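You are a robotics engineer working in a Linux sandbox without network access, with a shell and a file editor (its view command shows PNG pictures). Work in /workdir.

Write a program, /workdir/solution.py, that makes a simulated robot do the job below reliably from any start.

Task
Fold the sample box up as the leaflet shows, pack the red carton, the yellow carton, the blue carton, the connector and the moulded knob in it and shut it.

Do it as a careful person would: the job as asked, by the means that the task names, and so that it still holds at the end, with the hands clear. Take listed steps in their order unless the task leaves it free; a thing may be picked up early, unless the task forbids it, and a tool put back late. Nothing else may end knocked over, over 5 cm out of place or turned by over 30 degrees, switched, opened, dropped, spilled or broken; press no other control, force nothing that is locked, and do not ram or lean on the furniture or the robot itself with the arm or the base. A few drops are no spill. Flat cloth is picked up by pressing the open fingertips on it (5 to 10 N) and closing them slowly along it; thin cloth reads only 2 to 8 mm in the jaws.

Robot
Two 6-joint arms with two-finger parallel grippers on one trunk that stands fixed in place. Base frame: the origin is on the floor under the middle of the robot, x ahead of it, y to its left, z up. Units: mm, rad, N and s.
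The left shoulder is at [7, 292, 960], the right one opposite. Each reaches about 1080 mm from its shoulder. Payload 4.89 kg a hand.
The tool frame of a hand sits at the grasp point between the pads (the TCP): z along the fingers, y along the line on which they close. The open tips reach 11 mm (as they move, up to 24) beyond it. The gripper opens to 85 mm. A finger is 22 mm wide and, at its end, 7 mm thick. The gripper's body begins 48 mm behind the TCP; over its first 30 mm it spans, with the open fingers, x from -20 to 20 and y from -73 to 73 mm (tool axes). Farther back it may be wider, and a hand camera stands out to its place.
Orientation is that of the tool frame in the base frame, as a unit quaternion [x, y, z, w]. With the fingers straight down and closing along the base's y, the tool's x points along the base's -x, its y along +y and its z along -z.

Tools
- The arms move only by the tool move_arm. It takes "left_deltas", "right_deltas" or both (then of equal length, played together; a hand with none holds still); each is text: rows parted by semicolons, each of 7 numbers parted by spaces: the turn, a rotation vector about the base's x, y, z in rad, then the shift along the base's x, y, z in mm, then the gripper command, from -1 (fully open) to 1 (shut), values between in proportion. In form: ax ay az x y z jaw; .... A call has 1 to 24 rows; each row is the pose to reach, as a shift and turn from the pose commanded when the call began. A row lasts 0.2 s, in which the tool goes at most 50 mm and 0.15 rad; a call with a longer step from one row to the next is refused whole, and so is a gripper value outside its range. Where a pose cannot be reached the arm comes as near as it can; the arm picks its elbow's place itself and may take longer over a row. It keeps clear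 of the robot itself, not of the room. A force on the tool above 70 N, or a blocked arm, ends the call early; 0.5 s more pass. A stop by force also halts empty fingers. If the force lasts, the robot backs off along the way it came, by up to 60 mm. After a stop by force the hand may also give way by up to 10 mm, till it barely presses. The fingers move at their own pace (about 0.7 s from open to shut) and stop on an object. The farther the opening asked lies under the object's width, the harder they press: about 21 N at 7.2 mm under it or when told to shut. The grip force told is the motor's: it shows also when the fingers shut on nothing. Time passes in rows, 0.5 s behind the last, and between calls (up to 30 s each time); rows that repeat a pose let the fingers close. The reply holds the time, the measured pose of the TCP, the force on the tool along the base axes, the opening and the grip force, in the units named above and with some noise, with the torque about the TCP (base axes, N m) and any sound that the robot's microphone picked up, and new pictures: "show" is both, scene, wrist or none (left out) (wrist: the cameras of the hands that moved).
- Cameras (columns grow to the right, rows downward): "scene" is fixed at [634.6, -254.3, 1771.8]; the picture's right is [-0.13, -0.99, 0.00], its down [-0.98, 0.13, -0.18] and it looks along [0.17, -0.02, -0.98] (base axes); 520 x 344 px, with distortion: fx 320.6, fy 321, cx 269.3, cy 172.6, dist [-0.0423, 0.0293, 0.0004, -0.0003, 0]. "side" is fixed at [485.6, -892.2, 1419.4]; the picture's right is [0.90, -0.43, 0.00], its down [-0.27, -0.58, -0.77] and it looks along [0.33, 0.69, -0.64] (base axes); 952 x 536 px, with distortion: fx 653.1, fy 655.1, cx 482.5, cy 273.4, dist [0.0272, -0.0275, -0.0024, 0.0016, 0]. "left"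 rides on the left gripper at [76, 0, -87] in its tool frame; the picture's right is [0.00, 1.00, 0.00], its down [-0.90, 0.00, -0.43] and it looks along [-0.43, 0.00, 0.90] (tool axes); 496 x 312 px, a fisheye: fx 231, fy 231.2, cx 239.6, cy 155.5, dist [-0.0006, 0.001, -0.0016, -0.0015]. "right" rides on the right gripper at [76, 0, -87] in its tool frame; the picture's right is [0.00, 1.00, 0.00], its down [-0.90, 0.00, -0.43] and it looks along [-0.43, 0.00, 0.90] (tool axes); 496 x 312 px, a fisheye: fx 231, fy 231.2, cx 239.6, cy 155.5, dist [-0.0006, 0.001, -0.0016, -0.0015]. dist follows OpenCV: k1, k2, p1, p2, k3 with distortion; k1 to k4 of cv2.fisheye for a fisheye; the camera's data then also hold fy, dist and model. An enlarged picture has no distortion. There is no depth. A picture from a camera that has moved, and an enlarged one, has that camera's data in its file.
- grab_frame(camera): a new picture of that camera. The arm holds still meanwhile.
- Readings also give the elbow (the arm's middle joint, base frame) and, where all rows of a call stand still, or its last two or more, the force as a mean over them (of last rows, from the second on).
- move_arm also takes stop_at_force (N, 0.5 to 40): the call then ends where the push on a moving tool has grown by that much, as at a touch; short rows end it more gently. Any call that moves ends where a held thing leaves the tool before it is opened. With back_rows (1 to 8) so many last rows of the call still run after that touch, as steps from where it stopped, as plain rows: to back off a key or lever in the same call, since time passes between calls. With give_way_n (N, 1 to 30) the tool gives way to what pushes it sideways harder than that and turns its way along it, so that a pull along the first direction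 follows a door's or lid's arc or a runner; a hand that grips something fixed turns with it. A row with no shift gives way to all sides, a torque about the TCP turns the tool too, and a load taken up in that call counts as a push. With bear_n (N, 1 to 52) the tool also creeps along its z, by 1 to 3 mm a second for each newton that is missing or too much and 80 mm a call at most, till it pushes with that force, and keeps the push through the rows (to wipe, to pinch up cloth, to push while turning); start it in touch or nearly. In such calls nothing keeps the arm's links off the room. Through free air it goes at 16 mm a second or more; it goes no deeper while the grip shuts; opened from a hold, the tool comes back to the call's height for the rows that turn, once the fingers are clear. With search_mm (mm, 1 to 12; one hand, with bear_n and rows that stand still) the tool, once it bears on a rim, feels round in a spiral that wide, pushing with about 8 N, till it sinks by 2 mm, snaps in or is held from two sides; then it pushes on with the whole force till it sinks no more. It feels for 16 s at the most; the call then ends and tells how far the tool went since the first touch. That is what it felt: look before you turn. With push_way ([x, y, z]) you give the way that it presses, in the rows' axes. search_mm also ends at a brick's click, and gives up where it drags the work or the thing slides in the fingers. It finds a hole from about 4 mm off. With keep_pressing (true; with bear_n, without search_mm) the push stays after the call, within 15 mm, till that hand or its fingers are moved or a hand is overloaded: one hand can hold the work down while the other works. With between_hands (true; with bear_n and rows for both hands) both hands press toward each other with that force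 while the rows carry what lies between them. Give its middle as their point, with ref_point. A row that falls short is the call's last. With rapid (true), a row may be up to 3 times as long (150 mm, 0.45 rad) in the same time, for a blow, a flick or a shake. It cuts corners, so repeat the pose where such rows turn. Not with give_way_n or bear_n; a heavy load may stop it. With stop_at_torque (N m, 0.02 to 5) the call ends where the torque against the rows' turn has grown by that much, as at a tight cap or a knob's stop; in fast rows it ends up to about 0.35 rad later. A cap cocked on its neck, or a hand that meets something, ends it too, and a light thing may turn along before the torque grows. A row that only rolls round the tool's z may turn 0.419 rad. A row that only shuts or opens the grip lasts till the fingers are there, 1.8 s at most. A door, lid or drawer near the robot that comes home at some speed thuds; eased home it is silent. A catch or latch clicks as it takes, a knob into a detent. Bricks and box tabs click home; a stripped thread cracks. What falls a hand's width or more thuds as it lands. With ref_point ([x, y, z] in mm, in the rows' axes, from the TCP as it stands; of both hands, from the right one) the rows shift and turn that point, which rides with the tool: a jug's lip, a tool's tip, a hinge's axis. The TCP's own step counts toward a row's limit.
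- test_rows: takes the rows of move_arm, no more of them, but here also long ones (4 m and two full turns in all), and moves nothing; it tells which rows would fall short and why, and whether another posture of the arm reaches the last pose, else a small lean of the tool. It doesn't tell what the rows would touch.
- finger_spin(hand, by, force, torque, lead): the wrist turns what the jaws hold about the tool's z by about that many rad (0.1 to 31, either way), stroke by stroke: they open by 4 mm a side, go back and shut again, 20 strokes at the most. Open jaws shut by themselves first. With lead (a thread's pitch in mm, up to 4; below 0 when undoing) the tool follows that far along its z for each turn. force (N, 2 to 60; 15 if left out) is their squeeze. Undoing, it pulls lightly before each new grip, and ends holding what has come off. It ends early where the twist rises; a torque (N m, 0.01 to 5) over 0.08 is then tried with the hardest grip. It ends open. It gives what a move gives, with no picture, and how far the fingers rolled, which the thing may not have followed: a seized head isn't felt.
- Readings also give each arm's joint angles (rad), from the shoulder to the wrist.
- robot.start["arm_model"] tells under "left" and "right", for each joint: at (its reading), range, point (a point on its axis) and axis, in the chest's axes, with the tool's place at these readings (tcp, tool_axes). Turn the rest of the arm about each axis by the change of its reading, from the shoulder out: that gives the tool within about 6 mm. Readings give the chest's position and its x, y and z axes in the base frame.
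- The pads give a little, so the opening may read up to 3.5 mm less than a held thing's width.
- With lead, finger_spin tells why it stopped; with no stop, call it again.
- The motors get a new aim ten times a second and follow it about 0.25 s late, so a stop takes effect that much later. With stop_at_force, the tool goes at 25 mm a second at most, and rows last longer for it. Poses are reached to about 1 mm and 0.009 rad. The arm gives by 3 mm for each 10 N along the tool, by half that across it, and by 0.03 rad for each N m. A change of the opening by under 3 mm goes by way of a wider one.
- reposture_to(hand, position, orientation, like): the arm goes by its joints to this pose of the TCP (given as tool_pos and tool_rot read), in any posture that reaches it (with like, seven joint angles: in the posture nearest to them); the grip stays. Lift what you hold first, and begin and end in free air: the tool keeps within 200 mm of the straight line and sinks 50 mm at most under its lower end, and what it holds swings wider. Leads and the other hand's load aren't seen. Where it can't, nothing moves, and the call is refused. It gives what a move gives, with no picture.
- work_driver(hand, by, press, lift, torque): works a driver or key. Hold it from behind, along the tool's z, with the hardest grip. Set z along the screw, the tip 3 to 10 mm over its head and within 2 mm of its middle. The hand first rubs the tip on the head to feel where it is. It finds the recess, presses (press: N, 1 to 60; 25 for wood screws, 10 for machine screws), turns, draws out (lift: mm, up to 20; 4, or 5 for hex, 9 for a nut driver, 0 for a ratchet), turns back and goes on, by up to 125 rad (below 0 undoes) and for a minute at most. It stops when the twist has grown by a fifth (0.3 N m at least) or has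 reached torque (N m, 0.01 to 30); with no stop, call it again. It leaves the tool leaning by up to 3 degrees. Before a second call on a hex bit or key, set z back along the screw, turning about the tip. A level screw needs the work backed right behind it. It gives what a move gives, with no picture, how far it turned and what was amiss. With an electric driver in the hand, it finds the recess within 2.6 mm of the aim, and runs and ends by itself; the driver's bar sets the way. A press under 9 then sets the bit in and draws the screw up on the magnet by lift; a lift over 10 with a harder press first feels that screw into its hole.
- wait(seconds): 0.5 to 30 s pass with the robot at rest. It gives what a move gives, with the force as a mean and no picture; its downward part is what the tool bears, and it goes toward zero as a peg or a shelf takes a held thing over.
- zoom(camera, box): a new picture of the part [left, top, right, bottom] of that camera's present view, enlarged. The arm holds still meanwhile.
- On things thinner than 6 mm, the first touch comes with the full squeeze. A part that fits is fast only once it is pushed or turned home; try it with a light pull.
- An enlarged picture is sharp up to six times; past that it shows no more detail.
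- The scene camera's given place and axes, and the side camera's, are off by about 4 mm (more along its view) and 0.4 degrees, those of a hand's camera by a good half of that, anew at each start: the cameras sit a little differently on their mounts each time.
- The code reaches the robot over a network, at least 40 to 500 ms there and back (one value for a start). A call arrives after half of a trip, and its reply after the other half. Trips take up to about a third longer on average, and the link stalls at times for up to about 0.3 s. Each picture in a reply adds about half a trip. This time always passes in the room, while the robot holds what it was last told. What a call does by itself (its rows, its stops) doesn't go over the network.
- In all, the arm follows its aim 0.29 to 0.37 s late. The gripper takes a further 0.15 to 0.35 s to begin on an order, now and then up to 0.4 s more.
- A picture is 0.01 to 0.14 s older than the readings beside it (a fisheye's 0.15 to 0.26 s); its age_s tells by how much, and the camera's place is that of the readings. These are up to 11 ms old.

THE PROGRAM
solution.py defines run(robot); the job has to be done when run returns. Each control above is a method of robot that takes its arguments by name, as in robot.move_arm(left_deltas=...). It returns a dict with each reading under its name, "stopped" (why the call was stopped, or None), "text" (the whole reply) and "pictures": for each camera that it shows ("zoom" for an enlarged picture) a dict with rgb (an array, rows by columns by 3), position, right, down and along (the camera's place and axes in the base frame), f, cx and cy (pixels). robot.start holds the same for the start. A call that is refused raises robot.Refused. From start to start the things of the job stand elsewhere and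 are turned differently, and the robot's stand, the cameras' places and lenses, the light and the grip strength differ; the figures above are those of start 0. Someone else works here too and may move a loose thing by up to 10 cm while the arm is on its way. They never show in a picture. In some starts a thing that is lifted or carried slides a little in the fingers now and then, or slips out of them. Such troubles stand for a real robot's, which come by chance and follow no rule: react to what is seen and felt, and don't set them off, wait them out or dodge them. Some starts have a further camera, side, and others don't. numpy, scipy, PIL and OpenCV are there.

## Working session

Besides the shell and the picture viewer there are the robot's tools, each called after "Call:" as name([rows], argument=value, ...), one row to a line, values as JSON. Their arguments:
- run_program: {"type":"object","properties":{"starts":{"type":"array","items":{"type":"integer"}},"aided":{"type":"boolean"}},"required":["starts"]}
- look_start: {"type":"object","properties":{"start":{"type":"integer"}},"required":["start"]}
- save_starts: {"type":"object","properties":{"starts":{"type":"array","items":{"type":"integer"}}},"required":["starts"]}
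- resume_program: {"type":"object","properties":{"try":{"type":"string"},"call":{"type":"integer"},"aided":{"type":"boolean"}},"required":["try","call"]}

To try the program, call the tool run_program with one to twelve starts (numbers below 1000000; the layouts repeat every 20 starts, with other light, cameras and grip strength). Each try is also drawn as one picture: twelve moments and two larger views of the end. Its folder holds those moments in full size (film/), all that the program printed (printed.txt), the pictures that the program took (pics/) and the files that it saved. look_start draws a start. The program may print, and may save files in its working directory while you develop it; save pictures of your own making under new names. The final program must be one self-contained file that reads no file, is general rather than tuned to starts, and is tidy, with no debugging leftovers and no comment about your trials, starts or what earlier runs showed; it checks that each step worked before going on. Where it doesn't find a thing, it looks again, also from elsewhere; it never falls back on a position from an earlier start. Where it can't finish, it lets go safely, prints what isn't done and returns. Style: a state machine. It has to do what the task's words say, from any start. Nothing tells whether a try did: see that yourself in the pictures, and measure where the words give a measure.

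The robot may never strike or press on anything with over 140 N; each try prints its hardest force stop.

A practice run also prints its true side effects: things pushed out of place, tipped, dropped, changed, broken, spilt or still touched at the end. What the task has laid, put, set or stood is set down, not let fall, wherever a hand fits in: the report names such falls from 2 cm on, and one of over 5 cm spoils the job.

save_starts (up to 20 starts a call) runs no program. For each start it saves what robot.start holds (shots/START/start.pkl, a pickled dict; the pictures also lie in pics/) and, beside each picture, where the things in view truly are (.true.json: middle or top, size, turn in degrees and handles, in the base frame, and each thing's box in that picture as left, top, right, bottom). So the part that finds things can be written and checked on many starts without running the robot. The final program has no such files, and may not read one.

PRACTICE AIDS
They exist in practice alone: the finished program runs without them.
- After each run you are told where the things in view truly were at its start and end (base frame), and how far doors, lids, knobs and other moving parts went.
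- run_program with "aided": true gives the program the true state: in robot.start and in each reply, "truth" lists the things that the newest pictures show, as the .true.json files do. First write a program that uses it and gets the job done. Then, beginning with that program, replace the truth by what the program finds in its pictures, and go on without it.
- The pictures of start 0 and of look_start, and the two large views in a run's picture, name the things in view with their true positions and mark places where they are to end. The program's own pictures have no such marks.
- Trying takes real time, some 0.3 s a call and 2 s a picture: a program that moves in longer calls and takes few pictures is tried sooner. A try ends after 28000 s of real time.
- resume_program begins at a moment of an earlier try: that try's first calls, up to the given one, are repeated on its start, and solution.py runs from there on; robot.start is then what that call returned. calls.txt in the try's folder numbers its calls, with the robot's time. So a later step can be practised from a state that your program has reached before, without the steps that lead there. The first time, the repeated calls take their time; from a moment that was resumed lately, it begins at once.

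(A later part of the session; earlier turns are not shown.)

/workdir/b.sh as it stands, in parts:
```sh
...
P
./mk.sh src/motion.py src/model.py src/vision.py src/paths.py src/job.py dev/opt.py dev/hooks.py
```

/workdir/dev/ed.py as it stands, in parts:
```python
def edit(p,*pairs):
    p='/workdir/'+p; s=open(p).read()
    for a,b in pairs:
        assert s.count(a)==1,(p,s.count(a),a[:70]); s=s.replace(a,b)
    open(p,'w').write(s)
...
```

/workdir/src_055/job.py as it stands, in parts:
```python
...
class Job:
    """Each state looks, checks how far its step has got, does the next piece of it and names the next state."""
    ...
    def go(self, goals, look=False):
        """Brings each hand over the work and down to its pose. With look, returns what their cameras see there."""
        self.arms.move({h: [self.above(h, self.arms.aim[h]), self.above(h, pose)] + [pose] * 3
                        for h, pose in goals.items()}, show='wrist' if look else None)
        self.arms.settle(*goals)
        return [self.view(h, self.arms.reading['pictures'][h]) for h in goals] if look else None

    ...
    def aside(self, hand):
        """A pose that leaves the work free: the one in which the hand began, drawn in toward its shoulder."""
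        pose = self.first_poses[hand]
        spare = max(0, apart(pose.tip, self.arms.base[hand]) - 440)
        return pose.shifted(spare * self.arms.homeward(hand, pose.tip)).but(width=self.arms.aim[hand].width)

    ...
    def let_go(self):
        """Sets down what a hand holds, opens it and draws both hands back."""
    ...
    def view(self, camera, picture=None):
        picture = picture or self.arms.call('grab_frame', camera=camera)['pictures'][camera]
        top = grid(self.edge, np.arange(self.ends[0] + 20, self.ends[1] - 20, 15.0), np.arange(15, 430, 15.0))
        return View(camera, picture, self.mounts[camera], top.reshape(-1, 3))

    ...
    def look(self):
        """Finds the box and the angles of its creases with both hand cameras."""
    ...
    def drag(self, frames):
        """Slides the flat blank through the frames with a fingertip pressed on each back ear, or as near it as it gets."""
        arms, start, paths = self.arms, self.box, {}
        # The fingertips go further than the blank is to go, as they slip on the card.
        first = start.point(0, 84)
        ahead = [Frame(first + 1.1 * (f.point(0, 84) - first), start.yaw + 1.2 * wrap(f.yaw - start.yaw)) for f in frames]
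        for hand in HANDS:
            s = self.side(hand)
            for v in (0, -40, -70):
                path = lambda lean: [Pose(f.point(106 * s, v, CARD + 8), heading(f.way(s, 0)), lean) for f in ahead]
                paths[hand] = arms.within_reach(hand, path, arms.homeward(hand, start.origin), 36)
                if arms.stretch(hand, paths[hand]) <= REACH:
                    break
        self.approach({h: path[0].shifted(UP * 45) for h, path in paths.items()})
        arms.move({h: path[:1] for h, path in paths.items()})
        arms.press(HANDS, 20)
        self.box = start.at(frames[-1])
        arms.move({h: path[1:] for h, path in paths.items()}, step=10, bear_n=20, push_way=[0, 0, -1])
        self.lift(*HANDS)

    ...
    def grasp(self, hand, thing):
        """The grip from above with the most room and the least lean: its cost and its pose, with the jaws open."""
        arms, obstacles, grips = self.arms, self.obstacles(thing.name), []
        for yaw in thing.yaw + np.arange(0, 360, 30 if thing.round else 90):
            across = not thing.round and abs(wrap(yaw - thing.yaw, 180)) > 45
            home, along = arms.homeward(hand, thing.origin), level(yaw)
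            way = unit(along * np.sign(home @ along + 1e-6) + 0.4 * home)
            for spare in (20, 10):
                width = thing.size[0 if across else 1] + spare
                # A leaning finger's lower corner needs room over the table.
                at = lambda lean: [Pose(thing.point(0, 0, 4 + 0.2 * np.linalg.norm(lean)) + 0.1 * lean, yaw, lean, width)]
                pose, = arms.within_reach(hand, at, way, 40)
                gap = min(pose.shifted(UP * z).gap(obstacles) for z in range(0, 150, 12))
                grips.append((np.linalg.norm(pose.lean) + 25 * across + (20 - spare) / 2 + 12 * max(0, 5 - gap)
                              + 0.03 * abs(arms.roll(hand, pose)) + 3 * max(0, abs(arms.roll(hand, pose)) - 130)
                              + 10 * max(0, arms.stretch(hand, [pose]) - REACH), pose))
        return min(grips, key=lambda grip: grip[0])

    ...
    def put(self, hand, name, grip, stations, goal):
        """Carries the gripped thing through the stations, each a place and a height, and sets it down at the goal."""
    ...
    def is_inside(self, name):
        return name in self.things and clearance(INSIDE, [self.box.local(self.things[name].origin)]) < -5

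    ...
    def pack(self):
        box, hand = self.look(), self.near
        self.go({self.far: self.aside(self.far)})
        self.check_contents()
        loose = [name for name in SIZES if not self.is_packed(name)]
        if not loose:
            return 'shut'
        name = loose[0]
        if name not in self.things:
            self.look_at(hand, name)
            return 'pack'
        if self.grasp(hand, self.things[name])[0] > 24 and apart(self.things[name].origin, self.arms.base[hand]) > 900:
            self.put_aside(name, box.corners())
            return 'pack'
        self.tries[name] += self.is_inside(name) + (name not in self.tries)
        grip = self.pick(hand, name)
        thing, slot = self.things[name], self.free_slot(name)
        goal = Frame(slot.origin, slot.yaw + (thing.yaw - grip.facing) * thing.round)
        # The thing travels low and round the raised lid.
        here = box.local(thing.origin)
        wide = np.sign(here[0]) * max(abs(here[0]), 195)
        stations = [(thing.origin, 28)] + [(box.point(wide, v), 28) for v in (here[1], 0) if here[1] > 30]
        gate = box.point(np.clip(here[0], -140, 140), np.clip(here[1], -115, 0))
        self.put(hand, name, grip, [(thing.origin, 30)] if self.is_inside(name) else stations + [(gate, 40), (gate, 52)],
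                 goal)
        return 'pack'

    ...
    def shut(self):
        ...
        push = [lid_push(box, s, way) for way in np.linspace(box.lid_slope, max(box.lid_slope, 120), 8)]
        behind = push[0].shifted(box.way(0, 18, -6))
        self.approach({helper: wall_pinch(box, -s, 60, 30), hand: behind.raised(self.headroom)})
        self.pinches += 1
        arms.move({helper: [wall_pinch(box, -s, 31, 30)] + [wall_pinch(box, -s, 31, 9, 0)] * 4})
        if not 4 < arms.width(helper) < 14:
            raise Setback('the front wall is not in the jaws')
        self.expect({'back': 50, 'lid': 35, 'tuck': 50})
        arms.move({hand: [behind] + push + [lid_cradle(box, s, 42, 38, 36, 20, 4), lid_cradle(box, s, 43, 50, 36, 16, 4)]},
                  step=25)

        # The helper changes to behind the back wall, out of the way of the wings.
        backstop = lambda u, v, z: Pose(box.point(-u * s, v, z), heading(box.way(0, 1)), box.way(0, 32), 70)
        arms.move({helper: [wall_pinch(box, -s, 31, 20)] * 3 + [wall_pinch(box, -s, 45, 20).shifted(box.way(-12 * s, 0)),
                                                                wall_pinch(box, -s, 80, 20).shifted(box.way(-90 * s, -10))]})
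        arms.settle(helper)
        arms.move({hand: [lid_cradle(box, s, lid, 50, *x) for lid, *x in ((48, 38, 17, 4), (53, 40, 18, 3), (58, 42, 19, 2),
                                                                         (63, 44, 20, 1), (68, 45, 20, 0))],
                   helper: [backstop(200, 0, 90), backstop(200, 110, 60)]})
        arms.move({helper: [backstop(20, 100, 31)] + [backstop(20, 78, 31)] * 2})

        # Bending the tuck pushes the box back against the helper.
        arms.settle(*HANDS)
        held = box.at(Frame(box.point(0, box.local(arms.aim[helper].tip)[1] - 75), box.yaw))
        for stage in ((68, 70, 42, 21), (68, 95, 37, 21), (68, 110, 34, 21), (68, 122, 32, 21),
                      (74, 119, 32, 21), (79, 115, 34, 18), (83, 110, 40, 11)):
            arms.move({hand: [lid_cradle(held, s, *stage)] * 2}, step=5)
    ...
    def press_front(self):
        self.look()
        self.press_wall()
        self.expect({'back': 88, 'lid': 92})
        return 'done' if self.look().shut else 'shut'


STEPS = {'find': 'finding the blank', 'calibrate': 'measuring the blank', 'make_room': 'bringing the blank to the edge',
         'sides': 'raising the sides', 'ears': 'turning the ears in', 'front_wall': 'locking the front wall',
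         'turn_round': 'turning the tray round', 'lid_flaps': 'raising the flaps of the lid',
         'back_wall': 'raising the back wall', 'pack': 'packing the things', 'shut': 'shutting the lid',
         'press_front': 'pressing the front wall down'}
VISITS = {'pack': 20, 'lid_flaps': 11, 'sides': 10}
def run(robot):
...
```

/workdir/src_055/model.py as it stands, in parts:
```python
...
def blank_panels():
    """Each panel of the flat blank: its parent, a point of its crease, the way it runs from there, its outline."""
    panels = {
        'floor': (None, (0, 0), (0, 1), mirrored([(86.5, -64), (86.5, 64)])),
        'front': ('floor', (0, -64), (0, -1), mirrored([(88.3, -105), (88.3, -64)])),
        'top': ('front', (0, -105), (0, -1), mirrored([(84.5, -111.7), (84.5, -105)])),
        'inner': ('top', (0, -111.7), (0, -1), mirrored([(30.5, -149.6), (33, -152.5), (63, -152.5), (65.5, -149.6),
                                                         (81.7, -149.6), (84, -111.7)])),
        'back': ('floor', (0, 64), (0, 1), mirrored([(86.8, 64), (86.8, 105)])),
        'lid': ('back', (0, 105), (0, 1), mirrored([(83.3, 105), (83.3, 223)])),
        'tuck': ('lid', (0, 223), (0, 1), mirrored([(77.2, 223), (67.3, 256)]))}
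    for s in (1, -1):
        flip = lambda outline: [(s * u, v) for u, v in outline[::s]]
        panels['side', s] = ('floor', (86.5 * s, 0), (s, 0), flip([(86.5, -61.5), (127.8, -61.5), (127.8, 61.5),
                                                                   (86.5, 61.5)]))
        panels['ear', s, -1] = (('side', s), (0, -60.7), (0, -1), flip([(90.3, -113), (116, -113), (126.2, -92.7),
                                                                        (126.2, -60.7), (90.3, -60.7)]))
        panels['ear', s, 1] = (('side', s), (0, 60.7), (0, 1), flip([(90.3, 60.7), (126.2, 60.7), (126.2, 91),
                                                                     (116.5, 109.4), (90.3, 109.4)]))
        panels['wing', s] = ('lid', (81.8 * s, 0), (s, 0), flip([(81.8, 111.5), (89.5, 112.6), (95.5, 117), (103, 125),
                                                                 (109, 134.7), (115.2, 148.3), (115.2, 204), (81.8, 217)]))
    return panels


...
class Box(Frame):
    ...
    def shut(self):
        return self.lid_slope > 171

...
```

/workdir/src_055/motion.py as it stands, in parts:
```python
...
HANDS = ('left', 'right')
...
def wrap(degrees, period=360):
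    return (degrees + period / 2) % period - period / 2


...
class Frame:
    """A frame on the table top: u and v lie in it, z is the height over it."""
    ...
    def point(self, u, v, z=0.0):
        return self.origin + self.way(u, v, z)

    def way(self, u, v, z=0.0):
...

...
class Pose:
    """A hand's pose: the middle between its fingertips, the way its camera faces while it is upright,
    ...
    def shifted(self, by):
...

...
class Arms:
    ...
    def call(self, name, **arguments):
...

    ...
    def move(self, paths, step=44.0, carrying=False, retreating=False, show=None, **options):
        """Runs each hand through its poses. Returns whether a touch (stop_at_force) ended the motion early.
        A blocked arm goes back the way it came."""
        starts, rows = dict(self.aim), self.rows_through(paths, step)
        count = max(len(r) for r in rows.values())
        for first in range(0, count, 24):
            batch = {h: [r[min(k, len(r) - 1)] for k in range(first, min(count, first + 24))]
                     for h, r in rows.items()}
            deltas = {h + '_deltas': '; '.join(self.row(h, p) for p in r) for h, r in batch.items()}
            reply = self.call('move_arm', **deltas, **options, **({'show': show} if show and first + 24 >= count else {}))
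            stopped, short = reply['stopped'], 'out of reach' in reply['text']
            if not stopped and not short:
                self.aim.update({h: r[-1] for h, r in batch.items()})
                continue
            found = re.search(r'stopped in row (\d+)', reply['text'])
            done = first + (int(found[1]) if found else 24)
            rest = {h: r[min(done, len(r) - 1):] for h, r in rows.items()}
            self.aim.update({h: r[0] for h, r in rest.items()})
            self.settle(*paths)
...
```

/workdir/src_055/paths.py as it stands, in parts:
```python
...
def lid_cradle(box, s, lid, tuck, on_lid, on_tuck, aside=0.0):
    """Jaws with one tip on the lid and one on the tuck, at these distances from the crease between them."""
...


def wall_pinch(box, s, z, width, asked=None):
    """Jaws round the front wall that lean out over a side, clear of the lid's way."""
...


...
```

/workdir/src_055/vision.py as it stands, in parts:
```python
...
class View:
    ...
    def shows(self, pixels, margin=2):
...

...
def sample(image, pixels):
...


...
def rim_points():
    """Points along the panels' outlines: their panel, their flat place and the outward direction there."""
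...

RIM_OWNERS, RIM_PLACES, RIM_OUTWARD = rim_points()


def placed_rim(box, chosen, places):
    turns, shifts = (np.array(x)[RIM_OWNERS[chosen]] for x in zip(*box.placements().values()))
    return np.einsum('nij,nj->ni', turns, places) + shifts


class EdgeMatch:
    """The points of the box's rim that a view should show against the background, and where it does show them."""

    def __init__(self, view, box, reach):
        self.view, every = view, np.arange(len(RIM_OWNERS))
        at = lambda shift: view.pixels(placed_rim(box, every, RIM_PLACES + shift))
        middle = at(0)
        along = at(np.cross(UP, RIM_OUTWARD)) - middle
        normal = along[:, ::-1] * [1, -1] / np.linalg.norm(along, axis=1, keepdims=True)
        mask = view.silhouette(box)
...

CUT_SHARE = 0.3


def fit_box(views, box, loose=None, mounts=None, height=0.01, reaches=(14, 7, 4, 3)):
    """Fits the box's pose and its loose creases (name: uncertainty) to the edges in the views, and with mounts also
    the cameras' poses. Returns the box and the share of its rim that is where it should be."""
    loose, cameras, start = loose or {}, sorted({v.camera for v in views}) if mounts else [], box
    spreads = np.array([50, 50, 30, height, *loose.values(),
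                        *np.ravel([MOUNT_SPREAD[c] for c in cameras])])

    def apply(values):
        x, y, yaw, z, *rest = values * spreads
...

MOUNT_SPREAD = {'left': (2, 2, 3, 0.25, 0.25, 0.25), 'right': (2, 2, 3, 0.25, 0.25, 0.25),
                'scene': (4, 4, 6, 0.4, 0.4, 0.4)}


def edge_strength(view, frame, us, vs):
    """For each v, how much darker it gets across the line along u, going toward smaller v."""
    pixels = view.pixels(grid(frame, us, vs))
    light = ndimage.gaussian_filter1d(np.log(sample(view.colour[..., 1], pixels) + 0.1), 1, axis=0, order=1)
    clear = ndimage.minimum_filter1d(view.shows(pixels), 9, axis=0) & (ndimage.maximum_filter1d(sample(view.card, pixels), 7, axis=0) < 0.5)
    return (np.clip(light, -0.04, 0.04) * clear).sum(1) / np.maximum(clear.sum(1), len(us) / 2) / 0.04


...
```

```bash
cd /workdir && cat > /tmp/e.py <<'EOF'
exec(open('/workdir/dev/ed.py').read())
edit('src/job.py',
('''        """Slides the flat blank through the frames with a fingertip pressed on each back ear, or as near it as it gets."""''',
 '''        """Slides the flat blank through the frames with a fingertip pressed on each back ear, or near it."""'''),
('''        ahead = [Frame(first + 1.1 * (f.point(0, 84) - first), start.yaw + 1.2 * wrap(f.yaw - start.yaw)) for f in frames]
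''','''        ahead = [Frame(first + 1.1 * (f.point(0, 84) - first), start.yaw + 1.2 * wrap(f.yaw - start.yaw))
                 for f in frames]
'''),
('''                at = lambda lean: [Pose(thing.point(0, 0, 4 + 0.2 * np.linalg.norm(lean)) + 0.1 * lean, yaw, lean, width)]
''','''                at = lambda lean: [Pose(thing.point(0, 0, 4 + 0.2 * np.linalg.norm(lean)) + 0.1 * lean,
                                        yaw, lean, width)]
'''),
('''        self.put(hand, name, grip, [(thing.origin, 30)] if self.is_inside(name) else stations + [(gate, 40), (gate, 52)],
                 goal)
''','''        stations = [(thing.origin, 30)] if self.is_inside(name) else stations + [(gate, 40), (gate, 52)]
        self.put(hand, name, grip, stations, goal)
'''),
('''        arms.move({hand: [behind] + push + [lid_cradle(box, s, 42, 38, 36, 20, 4), lid_cradle(box, s, 43, 50, 36, 16, 4)]},
                  step=25)
''','''        cradle = [lid_cradle(box, s, *stage) for stage in ((42, 38, 36, 20, 4), (43, 50, 36, 16, 4))]
        arms.move({hand: [behind] + push + cradle}, step=25)
'''),
('''        arms.move({helper: [wall_pinch(box, -s, 31, 20)] * 3 + [wall_pinch(box, -s, 45, 20).shifted(box.way(-12 * s, 0)),
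                                                                wall_pinch(box, -s, 80, 20).shifted(box.way(-90 * s, -10))]})
''','''        opened = lambda z, u, v: wall_pinch(box, -s, z, 20).shifted(box.way(-u * s, v))
        arms.move({helper: [opened(31, 0, 0)] * 3 + [opened(45, 12, 0), opened(80, 90, -10)]})
'''),
('''        arms.move({hand: [lid_cradle(box, s, lid, 50, *x) for lid, *x in ((48, 38, 17, 4), (53, 40, 18, 3), (58, 42, 19, 2),
                                                                         (63, 44, 20, 1), (68, 45, 20, 0))],
''','''        stages = ((48, 50, 38, 17, 4), (53, 50, 40, 18, 3), (58, 50, 42, 19, 2), (63, 50, 44, 20, 1), (68, 50, 45, 20))
        arms.move({hand: [lid_cradle(box, s, *stage) for stage in stages],
'''),
('''        return 'done' if self.look().shut else 'shut'
''','''        if not self.look().shut:
            return 'shut'
        self.go({h: self.aside(h) for h in HANDS})
        return 'done'
'''),
)
edit('src/model.py',
('''        panels['wing', s] = ('lid', (81.8 * s, 0), (s, 0), flip([(81.8, 111.5), (89.5, 112.6), (95.5, 117), (103, 125),
                                                                 (109, 134.7), (115.2, 148.3), (115.2, 204), (81.8, 217)]))
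''','''        panels['wing', s] = ('lid', (81.8 * s, 0), (s, 0), flip([(81.8, 111.5), (89.5, 112.6), (95.5, 117), (103, 125),
                                                                 (109, 134.7), (115.2, 148.3), (115.2, 204),
                                                                 (81.8, 217)]))
'''))
edit('src/motion.py',
('''            reply = self.call('move_arm', **deltas, **options, **({'show': show} if show and first + 24 >= count else {}))
''','''            pictures = {'show': show} if show and first + 24 >= count else {}
            reply = self.call('move_arm', **deltas, **options, **pictures)
'''))
edit('src/vision.py',
('''    clear = ndimage.minimum_filter1d(view.shows(pixels), 9, axis=0) & (ndimage.maximum_filter1d(sample(view.card, pixels), 7, axis=0) < 0.5)
''','''    clear = (ndimage.minimum_filter1d(view.shows(pixels), 9, axis=0)
             & (ndimage.maximum_filter1d(sample(view.card, pixels), 7, axis=0) < 0.5))
'''),
('''class EdgeMatch:
''','''class EdgeMatch:
'''),
('''RIM_OWNERS, RIM_PLACES, RIM_OUTWARD = rim_points()
''','''RIM_OWNERS, RIM_PLACES, RIM_OUTWARD = rim_points()
# The part of the card's cut edge that a picture shows as card.
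CUT_SHARE = 0.3
# How far each camera may sit from its given place (along its own axes) and be turned about them.
MOUNT_SPREAD = {'left': (2, 2, 3, 0.25, 0.25, 0.25), 'right': (2, 2, 3, 0.25, 0.25, 0.25),
                'scene': (4, 4, 6, 0.4, 0.4, 0.4)}
'''),
('''CUT_SHARE = 0.3


def fit_box''','''def fit_box'''),
('''MOUNT_SPREAD = {'left': (2, 2, 3, 0.25, 0.25, 0.25), 'right': (2, 2, 3, 0.25, 0.25, 0.25),
                'scene': (4, 4, 6, 0.4, 0.4, 0.4)}


def edge_strength''','''def edge_strength'''),
)
EOF
python3 /tmp/e.py; awk 'length>120 {print FILENAME": "FNR": "length}' src/*.py; diff -r src_055 src | grep -v pycache | head -120; cat dev/hooks.py | head -150; cat b.sh
```

```text
diff -r src_055/job.py src/job.py
250c250
<         """Slides the flat blank through the frames with a fingertip pressed on each back ear, or as near it as it gets."""
---
>         """Slides the flat blank through the frames with a fingertip pressed on each back ear, or near it."""
254c254,255
<         ahead = [Frame(first + 1.1 * (f.point(0, 84) - first), start.yaw + 1.2 * wrap(f.yaw - start.yaw)) for f in frames]
---
>         ahead = [Frame(first + 1.1 * (f.point(0, 84) - first), start.yaw + 1.2 * wrap(f.yaw - start.yaw))
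>                  for f in frames]
515c516,517
<                 at = lambda lean: [Pose(thing.point(0, 0, 4 + 0.2 * np.linalg.norm(lean)) + 0.1 * lean, yaw, lean, width)]
---
>                 at = lambda lean: [Pose(thing.point(0, 0, 4 + 0.2 * np.linalg.norm(lean)) + 0.1 * lean,
>                                         yaw, lean, width)]
636,637c638,639
<         self.put(hand, name, grip, [(thing.origin, 30)] if self.is_inside(name) else stations + [(gate, 40), (gate, 52)],
<                  goal)
---
>         stations = [(thing.origin, 30)] if self.is_inside(name) else stations + [(gate, 40), (gate, 52)]
>         self.put(hand, name, grip, stations, goal)
671,672c673,674
<         arms.move({hand: [behind] + push + [lid_cradle(box, s, 42, 38, 36, 20, 4), lid_cradle(box, s, 43, 50, 36, 16, 4)]},
<                   step=25)
---
>         cradle = [lid_cradle(box, s, *stage) for stage in ((42, 38, 36, 20, 4), (43, 50, 36, 16, 4))]
>         arms.move({hand: [behind] + push + cradle}, step=25)
676,677c678,679
<         arms.move({helper: [wall_pinch(box, -s, 31, 20)] * 3 + [wall_pinch(box, -s, 45, 20).shifted(box.way(-12 * s, 0)),
<                                                                 wall_pinch(box, -s, 80, 20).shifted(box.way(-90 * s, -10))]})
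---
>         opened = lambda z, u, v: wall_pinch(box, -s, z, 20).shifted(box.way(-u * s, v))
>         arms.move({helper: [opened(31, 0, 0)] * 3 + [opened(45, 12, 0), opened(80, 90, -10)]})
679,680c681,682
<         arms.move({hand: [lid_cradle(box, s, lid, 50, *x) for lid, *x in ((48, 38, 17, 4), (53, 40, 18, 3), (58, 42, 19, 2),
<                                                                          (63, 44, 20, 1), (68, 45, 20, 0))],
---
>         stages = ((48, 50, 38, 17, 4), (53, 50, 40, 18, 3), (58, 50, 42, 19, 2), (63, 50, 44, 20, 1), (68, 50, 45, 20))
>         arms.move({hand: [lid_cradle(box, s, *stage) for stage in stages],
709c711,714
<         return 'done' if self.look().shut else 'shut'
---
>         if not self.look().shut:
>             return 'shut'
>         self.go({h: self.aside(h) for h in HANDS})
>         return 'done'
diff -r src_055/model.py src/model.py
31c31,32
<                                                                  (109, 134.7), (115.2, 148.3), (115.2, 204), (81.8, 217)]))
---
>                                                                  (109, 134.7), (115.2, 148.3), (115.2, 204),
>                                                                  (81.8, 217)]))
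diff -r src_055/motion.py src/motion.py
245c245,246
<             reply = self.call('move_arm', **deltas, **options, **({'show': show} if show and first + 24 >= count else {}))
---
>             pictures = {'show': show} if show and first + 24 >= count else {}
>             reply = self.call('move_arm', **deltas, **options, **pictures)
diff -r src_055/vision.py src/vision.py
130a131,135
> # The part of the card's cut edge that a picture shows as card.
> CUT_SHARE = 0.3
> # How far each camera may sit from its given place (along its own axes) and be turned about them.
> MOUNT_SPREAD = {'left': (2, 2, 3, 0.25, 0.25, 0.25), 'right': (2, 2, 3, 0.25, 0.25, 0.25),
>                 'scene': (4, 4, 6, 0.4, 0.4, 0.4)}
183,185d187
< CUT_SHARE = 0.3
< 
< 
220,223d221
< MOUNT_SPREAD = {'left': (2, 2, 3, 0.25, 0.25, 0.25), 'right': (2, 2, 3, 0.25, 0.25, 0.25),
<                 'scene': (4, 4, 6, 0.4, 0.4, 0.4)}
< 
< 
228c226,227
<     clear = ndimage.minimum_filter1d(view.shows(pixels), 9, axis=0) & (ndimage.maximum_filter1d(sample(view.card, pixels), 7, axis=0) < 0.5)
---
>     clear = (ndimage.minimum_filter1d(view.shows(pixels), 9, axis=0)
>              & (ndimage.maximum_filter1d(sample(view.card, pixels), 7, axis=0) < 0.5))

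# ---- development only
import pickle,time,traceback
np.set_printoptions(precision=1,suppress=True,linewidth=220)
LOG=open('log.txt','w')
def log(*a):
    print(*a,file=LOG); LOG.flush()
TRUTH={}; COUNT=[0]; JOB=[None]; SHOT=[0]
OPT=globals().get('OPT',{})
def note(r):
    for t in r.get('truth') or []: TRUTH[t['name']]=dict(t,call=COUNT[0])
SHORT={('side',-1):('left side','Ls'),('side',1):('right side','Rs'),('ear',-1,-1):('left front ear','LF'),('ear',1,-1):('right front ear','RF'),('ear',-1,1):('left back ear','LB'),('ear',1,1):('right back ear','RB'),'front':('front wall','fw'),'top':('wall top','wt'),'inner':('inner wall','iw'),'back':('back wall','bw'),'lid':('lid','lid'),'tuck':('lid flap','tk'),('wing',-1):('left lid wing','Lw'),('wing',1):('right lid wing','Rw')}
def true_box():
    t=TRUTH.get('sample box')
    if not t: return None
    f={k:TRUTH['sample box '+n]['now'] for k,(n,_) in SHORT.items() if 'sample box '+n in TRUTH}
    B=Box([*t['centre'][:2],740],t['yaw'],f)
    if 'sample box lid' in TRUTH:
        q=B.local(TRUTH['sample box lid']['pivot']); B.folds['back']=np.degrees(np.arctan2(q[2]-1.5,q[1]-64))*(TRUTH['sample box lid']['call']>=t['call'])
    return B
def angles(B): return ' '.join('%s%.0f'%(v[1],B.folds[k]) for k,v in SHORT.items() if abs(B.folds[k])>2)
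_call=Arms.call
def _logged(s,name,**k):
    r=_call(s,name,**k); COUNT[0]+=1; note(r)
    if 't' in r:
        hs=[h for h in HANDS if h+'_deltas' in k] or HANDS
        extra=[l for l in r['text'].split('\n') if not l.startswith(('t:','left_','right_','chest','left joints','right joints','stopped in','truth'))]
        B=true_box()
        log(COUNT[0],name[:4],'t',r['t'],*[f"{h[0]} p{s.pose(h,min(85,s.width(h))).tip} F{np.array(s.reading[h+'_wrist_force'])} w{s.width(h)} q6 {np.degrees(s.reading[h+'_joint angles'][6]):.0f}" for h in hs],(r['stopped'] or '')[:150],*[e[:200] for e in extra],'|',angles(B) if B else '')
    return r
Arms.call=_logged
def dump(kind,views,**more):
    SHOT[0]+=1
    pickle.dump(dict(kind=kind,call=COUNT[0],pictures=[(v.camera,v.picture) for v in views],truth=dict(TRUTH),job=state_of(JOB[0]),**more),open('v%03d_%s.pkl'%(SHOT[0],kind),'wb'))
def plain(x):
    if isinstance(x,(Frame,Pose)): return ('@',type(x).__name__,{k:plain(v) for k,v in vars(x).items()})
    if type(x) is dict: return {k:plain(v) for k,v in x.items()}
    return x
def unplain(x):
    if isinstance(x,tuple) and len(x)==3 and isinstance(x[0],str) and x[0]=='@':
        o=object.__new__(globals()[x[1]]); o.__dict__.update({k:unplain(v) for k,v in x[2].items()}); return o
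    if type(x) is dict: return {k:unplain(v) for k,v in x.items()}
    return x
def state_of(j): return {k:plain(v) for k,v in vars(j).items() if k not in('arms','scene')}
def box_error(B):
    T=true_box()
    return 'err %s %.1f z%.1f | seen %s | true %s'%(T.local(B.origin)[:2],wrap(B.yaw-T.yaw),B.origin[2],angles(B),angles(T)) if T else 'at %s %.1f | seen %s'%(B.origin,B.yaw,angles(B))
_read_box=read_box
def read_box(views,box,unsure):
    dump('look',views); t0=time.process_time()
    B,q=_read_box(views,box,unsure); T=true_box()
    log('##',COUNT[0],'look v%d q%.2f'%(SHOT[0],q),box_error(B),'cpu%.1f'%(time.process_time()-t0))
    if OPT.get('help') and T:
        if apart(T.origin,B.origin)>3 or abs(wrap(T.yaw-B.yaw))>1.5: B=B.at(Frame([*T.origin[:2],B.origin[2]],T.yaw)); log('## HELP pose')
        bad={k:T.folds[k] for k in SHORT if abs(T.folds[k]-B.folds[k])>20 and not(B.locked and k in LOCKED) and abs(T.folds[k])<170 and TRUTH.get('sample box '+SHORT[k][0] if k!='back' else 'sample box lid',{}).get('call',-9)>=COUNT[0]-1}
        if bad: B=B.folded(bad); log('## HELP folds',bad)
        q=1
    return B,q
_has_moved=has_moved
def has_moved(views,box):
    dump('guard',views); T=true_box(); g=max(min(cover([v],t)-cover([v],box) for v in views) for t in nudged(box,12))
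    r=_has_moved(views,box)
    log('##',COUNT[0],'guard v%d gain %.0f'%(SHOT[0],g),'MOVED' if r else 'ok','true shift',box.local(T.origin)[:2] if T else '')
    return r
_find_edge=find_edge
def find_edge(*a):
    q,E=_find_edge(*a); log('## edge q%.2f'%q,E.origin[:2],'%.1f'%E.yaw); return q,E
_fit_box=fit_box
def fit_box(views,box,loose=None,mounts=None,**k):
    if mounts: dump('calib',views)
    B,q=_fit_box(views,box,loose,mounts,**k)
    if mounts:
        log('## calib q%.2f'%q,box_error(B),{c:np.round(m,2).tolist() for c,m in mounts.items()})
        if OPT.get('help'): q=1
    return B,q
def thing_error(t):
    T=TRUTH.get(t.name)
    return '%s %s size %s '%(t.name,t.origin,t.size)+('err %s %.0f tilt %s'%((t.origin-T['centre'])[:2],0 if t.round else wrap(t.yaw-T['yaw'],180),T['tilt']) if T else '')
_search_thing=search_thing; _fit_thing=fit_thing; DEPTH=[0]
def helped(q,t,name):
    T=TRUTH.get(name)
    if OPT.get('help') and T and (t is None or q<0.3 or apart(t.origin,T['centre'])>5 or t.size!=SIZES[name] or (not t.round and abs(wrap(t.yaw-T['yaw'],180))>10)):
        log('## HELP thing'); return 1,Thing(name,[*T['centre'][:2],T['foot_top_z'][0]],T['yaw'])
    return q,t
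def search_thing(view,name,places):
    dump('search',[view],name=name,places=places[::max(1,len(places)-1),::max(1,places.shape[1]-1)]); DEPTH[0]+=1
    q,t=_search_thing(view,name,places); DEPTH[0]-=1
    log('##',COUNT[0],'search v%d %s q%.2f'%(SHOT[0],view.camera,q),thing_error(t) if t else name+' none')
    return helped(q,t,name)
def fit_thing(view,guess,span):
    q,t=_fit_thing(view,guess,span)
    if DEPTH[0]: return q,t
    dump('fit',[view],guess=plain(guess)); log('##',COUNT[0],'fit v%d q%.2f'%(SHOT[0],q),thing_error(t))
    return helped(q,t,guess.name)
class Halt(Exception): pass
def wrap_state(name):
    f=getattr(Job,name)
    def g(s):
        if name==OPT.get('until'): raise Halt()
        JOB[0]=s; pickle.dump((name,state_of(s),{h:vars(p) for h,p in s.arms.aim.items()}),open('s%03d_%s.pkl'%(COUNT[0],name),'wb'))
        log('## ---- call',COUNT[0],'t%.0f'%s.arms.reading['t'],name,*(['edge',s.edge.origin,'%.1f'%s.edge.yaw,s.ends] if name in('calibrate','make_room') else []))
        try:
            if OPT.get('scene') and name!=OPT.get('was') and name not in('find','calibrate','make_room'):
                v=s.overview(); dump('scene',[v]); q,B=search_box(v,s.box,200); log('## scene q%.2f'%q,box_error(B)[:30])
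            OPT['was']=name
            return f(s)
        except Exception as e:
            log('## SETBACK',repr(e)[:300],[x.lineno for x in traceback.extract_tb(e.__traceback__)])
            if not isinstance(e,(Setback,s.arms.robot.Refused)): log(traceback.format_exc())
            OPT['setbacks']=OPT.get('setbacks',9)-1
            if OPT['setbacks']<0: raise Halt()
            raise
    setattr(Job,name,g)
for _n in STEPS: wrap_state(_n)
_run=run
def run(robot):
    note(robot.start)
    if 'resume' in OPT:
        name,st,aims=pickle.loads(OPT['resume']); COUNT[0]=OPT['call']
        robot.start.setdefault('arm_model',{h:{'point':[(60,y,0)]} for h,y in(('left',420),('right',-420))})
        def init(s,robot):
            s.arms=Arms(robot); s.doubted=None; s.pinches=0; s.tries=Counter(); s.__dict__.update(unplain(st)); s.box=s.box.folded(LOCKED if st.get('locked') else {}); s.last_look=None
            for h in HANDS: s.arms.aim[h].width=aims[h]['width']; s.arms.aim[h].asked=aims[h]['asked']; s.arms.settle(h)
        Job.__init__=init; Job.find=lambda s:name
    try: _run(robot)
    except Halt: pass
    log('## end call',COUNT[0],'t%.0f'%JOB[0].arms.reading['t'])
#!/bin/bash
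# ./b.sh "OPT dict" [state pickle to resume]
cd /workdir
python3 - "$1" "$2" > dev/opt.py <<'P'
import sys,os
print('OPT='+sys.argv[1])
if sys.argv[2]: print('OPT.update(call=%d,resume=%r)'%(int(os.path.basename(sys.argv[2])[1:4]),open(sys.argv[2],'rb').read()))
P
./mk.sh src/motion.py src/model.py src/vision.py src/paths.py src/job.py dev/opt.py dev/hooks.py
```

```bash
cd /workdir && cat > /tmp/e.py <<'EOF'
exec(open('/workdir/dev/ed.py').read())
s=open('src/job.py').read()
i=s.index('def run(robot):')
s=s[:i]+'''def run(robot):
    """Goes from state to state. After a setback the hands let go, and the state begins anew with a look."""
    job, state, visits = Job(robot), 'find', Counter()
    while state != 'done' and visits[state] < VISITS.get(state, 7):
        visits[state] += 1
        try:
            state = getattr(job, state)()
        except (Setback, robot.Refused) as trouble:
            print(f'Trouble in {STEPS[state]}: {trouble}')
            try:
                job.let_go()
            except (Setback, robot.Refused) as more:
                print(f'Trouble in letting go: {more}')
    if state == 'done':
        print('The box is folded, packed and shut.')
    else:
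        print('Not done:', ', '.join(list(STEPS.values())[list(STEPS).index(state):]) + '.')
'''
open('src/job.py','w').write(s)
EOF
python3 /tmp/e.py && ./mk.sh src/motion.py src/model.py src/vision.py src/paths.py src/job.py && python3 -m pyflakes solution.py 2>&1 | head; python3 -c "
import importlib.util
sp=importlib.util.spec_from_file_location('s','solution.py'); m=importlib.util.module_from_spec(sp); sp.loader.exec_module(m); print('ok', m.CUT_SHARE, list(m.MOUNT_SPREAD))"; rm -rf src_056; cp -r src src_056
```

```text
python3.13: No module named pyflakes
ok 0.3 ['left', 'right', 'scene']
```

Call:
run_program(starts=[400,402,403,408,409,412,413,414,415,416,418,419])

```text
start 400: the program ran to its end; ended at 680 s after 232 calls; force stops 0; side effects: none; picture: runs/056_start400/film.png
truly, at the start (base frame, mm): sample box middle [735.0, -280.0, 741.0], turned -48.0 degrees; red carton middle [841.0, -471.0, 748.0], turned -70.0 degrees; sample box inside top [736.0, -279.0, 743.0], turned -48.0 degrees; yellow carton middle [671.0, -488.0, 748.0], turned -176.0 degrees; blue carton middle [935.0, -546.0, 748.0], turned 10.0 degrees; connector middle [775.0, 39.0, 748.0], turned 12.0 degrees; moulded knob middle [749.0, -26.0, 748.0], turned -133.0 degrees; sample box inner wall middle [637.0, -369.0, 741.0], turned to 0.0 degrees (shut 90.0, open 0.0); sample box right front ear middle [743.0, -418.0, 741.0], turned to -0.0 degrees (shut 90.0, open 0.0); sample box wall top middle [654.0, -353.0, 741.0], turned to -0.0 degrees (shut 90.0, open 0.0); sample box front wall middle [672.0, -337.0, 741.0], turned to -0.0 degrees (shut 90.0, open 0.0); sample box left back ear middle [726.0, -145.0, 741.0], turned to 0.0 degrees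 (shut 90.0, open 0.0); sample box left side middle [663.0, -201.0, 741.0], turned to 0.0 degrees (shut 90.0, open 0.0); sample box left lid wing middle [794.0, -96.0, 741.0], turned to 0.0 degrees (shut 90.0, open 0.0); sample box left front ear middle [599.0, -259.0, 741.0], turned to -0.0 degrees (shut 90.0, open 0.0); sample box right side middle [807.0, -360.0, 741.0], turned to 0.0 degrees (shut 90.0, open 0.0)
truly, at the end (base frame, mm): sample box middle [761.0, -169.0, 741.0], turned 89.0 degrees; red carton middle [741.0, -121.0, 751.0], turned 89.0 degrees; sample box inside top [759.0, -169.0, 743.0], turned 89.0 degrees; yellow carton middle [740.0, -169.0, 751.0], turned -91.0 degrees; blue carton middle [741.0, -218.0, 751.0], turned 88.0 degrees; connector middle [783.0, -142.0, 751.0], turned 90.0 degrees; moulded knob middle [782.0, -210.0, 751.0], turned -164.0 degrees; sample box left back ear middle [699.0, -232.0, 762.0], turned to 89.3 degrees (shut 90.0, open 0.0)
truly, parts that move: sample box inner wall turns from 90 (shut) to 0 (open) degrees: 0 at the start, 0 to 108 on the way, 89.7 at the end; sample box right front ear turns from 90 (shut) to 0 (open) degrees: -0 at the start, -12.1 to 139.6 on the way, 89.5 at the end; sample box wall top turns from 90 (shut) to 0 (open) degrees: -0 at the start, -0 to 91 on the way, 91 at the end; sample box front wall turns from 90 (shut) to 0 (open) degrees: -0 at the start, -1.2 to 90.8 on the way, 89.4 at the end; sample box left back ear turns from 90 (shut) to 0 (open) degrees: 0 at the start, -5 to 157.8 on the way, 89.3 at the end; sample box left side turns from 90 (shut) to 0 (open) degrees: 0 at the start, -0.1 to 136.6 on the way, 89.7 at the end; sample box left lid wing turns from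 90 (shut) to 0 (open) degrees: 0 at the start, 0 to 156.4 on the way, 90.3 at the end; sample box left front ear turns from 90 (shut) to 0 (open) degrees: -0 at the start, -2.6 to 140.1 on the way, 89.5 at the end
The box is folded, packed and shut.

start 402: the program ran to its end; ended at 705 s after 245 calls; force stops 0; side effects: none; picture: runs/056_start402/film.png
truly, at the start (base frame, mm): sample box middle [653.0, 363.0, 741.0], turned -25.0 degrees; red carton middle [876.0, 150.0, 748.0], turned -112.0 degrees; sample box inside top [654.0, 365.0, 743.0], turned -25.0 degrees; yellow carton middle [916.0, 305.0, 748.0], turned -161.0 degrees; blue carton middle [835.0, 339.0, 748.0], turned 31.0 degrees; connector middle [505.0, 520.0, 748.0], turned -82.0 degrees; moulded knob middle [565.0, 613.0, 748.0], turned 91.0 degrees; sample box left side middle [556.0, 409.0, 741.0], turned to 0.0 degrees (shut 90.0, open 0.0); sample box left front ear middle [520.0, 330.0, 741.0], turned to -0.0 degrees (shut 90.0, open 0.0); sample box left back ear middle [592.0, 485.0, 741.0], turned to 0.0 degrees (shut 90.0, open 0.0); sample box inner wall middle [598.0, 243.0, 741.0], turned to -0.0 degrees (shut 90.0, open 0.0); sample box wall top middle [608.0, 265.0, 741.0], turned to -0.0 degrees (shut 90.0, open 0.0); sample box left lid wing middle [636.0, 556.0, 741.0], turned to 0.0 degrees (shut 90.0, open 0.0); sample box front wall middle [618.0, 286.0, 741.0], turned to -0.0 degrees (shut 90.0, open 0.0); sample box right front ear middle [714.0, 240.0, 741.0], turned to -0.0 degrees (shut 90.0, open 0.0); sample box back wall middle [689.0, 440.0, 741.0], turned to -0.0 degrees (shut 90.0, open 0.0)
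truly, at the end (base frame, mm): sample box middle [639.0, 330.0, 741.0], turned 101.0 degrees; red carton middle [629.0, 278.0, 751.0], turned 101.0 degrees; sample box inside top [638.0, 329.0, 743.0], turned 101.0 degrees; yellow carton middle [619.0, 326.0, 751.0], turned 100.0 degrees; blue carton middle [611.0, 374.0, 751.0], turned -79.0 degrees; connector middle [667.0, 309.0, 751.0], turned 101.0 degrees; moulded knob middle [655.0, 375.0, 751.0], turned 73.0 degrees; sample box right back ear middle [567.0, 380.0, 762.0], turned to 89.3 degrees (shut 90.0, open 0.0); sample box right lid wing middle [618.0, 409.0, 766.0], turned to 91.0 degrees (shut 90.0, open 0.0); sample box right side middle [622.0, 415.0, 762.0], turned to 89.4 degrees (shut 90.0, open 0.0); sample box back wall middle [575.0, 317.0, 762.0], turned to 87.0 degrees (shut 90.0, open 0.0); sample box lid middle [632.0, 328.0, 781.0], turned to 94.1 degrees (shut 90.0, open 0.0); sample box left back ear middle [592.0, 256.0, 762.0], turned to 89.3 degrees (shut 90.0, open 0.0); sample box right front ear middle [687.0, 402.0, 762.0], turned to 89.5 degrees (shut 90.0, open 0.0); sample box wall top middle [699.0, 342.0, 782.0], turned to 90.7 degrees (shut 90.0, open 0.0); sample box lid flap middle [691.0, 340.0, 764.0], turned to 83.8 degrees (shut 90.0, open 0.0)
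truly, parts that move: sample box left side turns from 90 (shut) to 0 (open) degrees: 0 at the start, -0.1 to 139.8 on the way, 89.4 at the end; sample box left front ear turns from 90 (shut) to 0 (open) degrees: -0 at the start, -11.6 to 138.8 on the way, 89.5 at the end; sample box left back ear turns from 90 (shut) to 0 (open) degrees: 0 at the start, -11.6 to 160.8 on the way, 89.3 at the end; sample box inner wall turns from 90 (shut) to 0 (open) degrees: -0 at the start, -0 to 109.6 on the way, 89.7 at the end; sample box wall top turns from 90 (shut) to 0 (open) degrees: -0 at the start, -0 to 90.7 on the way, 90.7 at the end; sample box left lid wing turns from 90 (shut) to 0 (open) degrees: 0 at the start, 0 to 152.4 on the way, 88 at the end; sample box front wall turns from 90 (shut) to 0 (open) degrees: -0 at the start, -0.1 to 90.7 on the way, 89.3 at the end; sample box right front ear turns from 90 (shut) to 0 (open) degrees: -0 at the start, -8.4 to 136.8 on the way, 89.5 at the end
Trouble in turning the tray round: stopped in row 14 (left hand): the held thing left the tool; the commanded pose is now the measured one
The box is folded, packed and shut.

start 403: the program ran to its end; ended at 612 s after 228 calls; force stops 0; side effects: none; picture: runs/056_start403/film.png
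truly, at the start (base frame, mm): sample box middle [717.0, -214.0, 741.0], turned -106.0 degrees; red carton middle [642.0, -416.0, 748.0], turned -159.0 degrees; sample box inside top [719.0, -215.0, 743.0], turned -106.0 degrees; yellow carton middle [781.0, -428.0, 748.0], turned 6.0 degrees; blue carton middle [956.0, -425.0, 748.0], turned -113.0 degrees; connector middle [716.0, 45.0, 748.0], turned -91.0 degrees; moulded knob middle [855.0, 23.0, 748.0], turned -172.0 degrees; sample box left front ear middle [663.0, -88.0, 741.0], turned to -0.0 degrees (shut 90.0, open 0.0); sample box right front ear middle [605.0, -294.0, 741.0], turned to -0.0 degrees (shut 90.0, open 0.0); sample box right side middle [689.0, -318.0, 741.0], turned to 0.0 degrees (shut 90.0, open 0.0); sample box inner wall middle [590.0, -179.0, 741.0], turned to -0.0 degrees (shut 90.0, open 0.0); sample box wall top middle [613.0, -185.0, 741.0], turned to -0.0 degrees (shut 90.0, open 0.0); sample box front wall middle [636.0, -191.0, 741.0], turned to -0.0 degrees (shut 90.0, open 0.0); sample box left side middle [746.0, -111.0, 741.0], turned to 0.0 degrees (shut 90.0, open 0.0); sample box right back ear middle [770.0, -340.0, 741.0], turned to 0.0 degrees (shut 90.0, open 0.0); sample box left back ear middle [827.0, -134.0, 741.0], turned to 0.0 degrees (shut 90.0, open 0.0)
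truly, at the end (base frame, mm): sample box middle [761.0, -172.0, 741.0], turned 90.0 degrees; red carton middle [741.0, -122.0, 751.0], turned -90.0 degrees; sample box inside top [760.0, -172.0, 743.0], turned 90.0 degrees; yellow carton middle [742.0, -173.0, 751.0], turned 90.0 degrees; blue carton middle [741.0, -221.0, 751.0], turned -90.0 degrees; connector middle [784.0, -146.0, 751.0], turned -90.0 degrees; moulded knob middle [785.0, -212.0, 751.0], turned 158.0 degrees; sample box left back ear middle [700.0, -235.0, 762.0], turned to 89.3 degrees (shut 90.0, open 0.0); sample box left lid wing middle [756.0, -253.0, 765.0], turned to 91.8 degrees (shut 90.0, open 0.0); sample box left side middle [761.0, -259.0, 762.0], turned to 89.6 degrees (shut 90.0, open 0.0); sample box back wall middle [696.0, -172.0, 762.0], turned to 87.0 degrees (shut 90.0, open 0.0)
truly, parts that move: sample box left front ear turns from 90 (shut) to 0 (open) degrees: -0 at the start, -2.3 to 143.8 on the way, 89.5 at the end; sample box right front ear turns from 90 (shut) to 0 (open) degrees: -0 at the start, -5.6 to 139 on the way, 89.5 at the end; sample box right side turns from 90 (shut) to 0 (open) degrees: 0 at the start, 0 to 138.2 on the way, 89.6 at the end; sample box inner wall turns from 90 (shut) to 0 (open) degrees: -0 at the start, -0 to 122.6 on the way, 91.2 at the end; sample box wall top turns from 90 (shut) to 0 (open) degrees: -0 at the start, -0 to 89.5 on the way, 89.4 at the end; sample box front wall turns from 90 (shut) to 0 (open) degrees: -0 at the start, -0.8 to 91.7 on the way, 89.3 at the end; sample box left side turns from 90 (shut) to 0 (open) degrees: 0 at the start, -0.2 to 135.4 on the way, 89.6 at the end; sample box right back ear turns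 from 90 (shut) to 0 (open) degrees: 0 at the start, -8 to 159.5 on the way, 89.3 at the end
The box is folded, packed and shut.

start 408: the program ran to its end; ended at 787 s after 241 calls; force stops 0; side effects: none; picture: runs/056_start408/film.png
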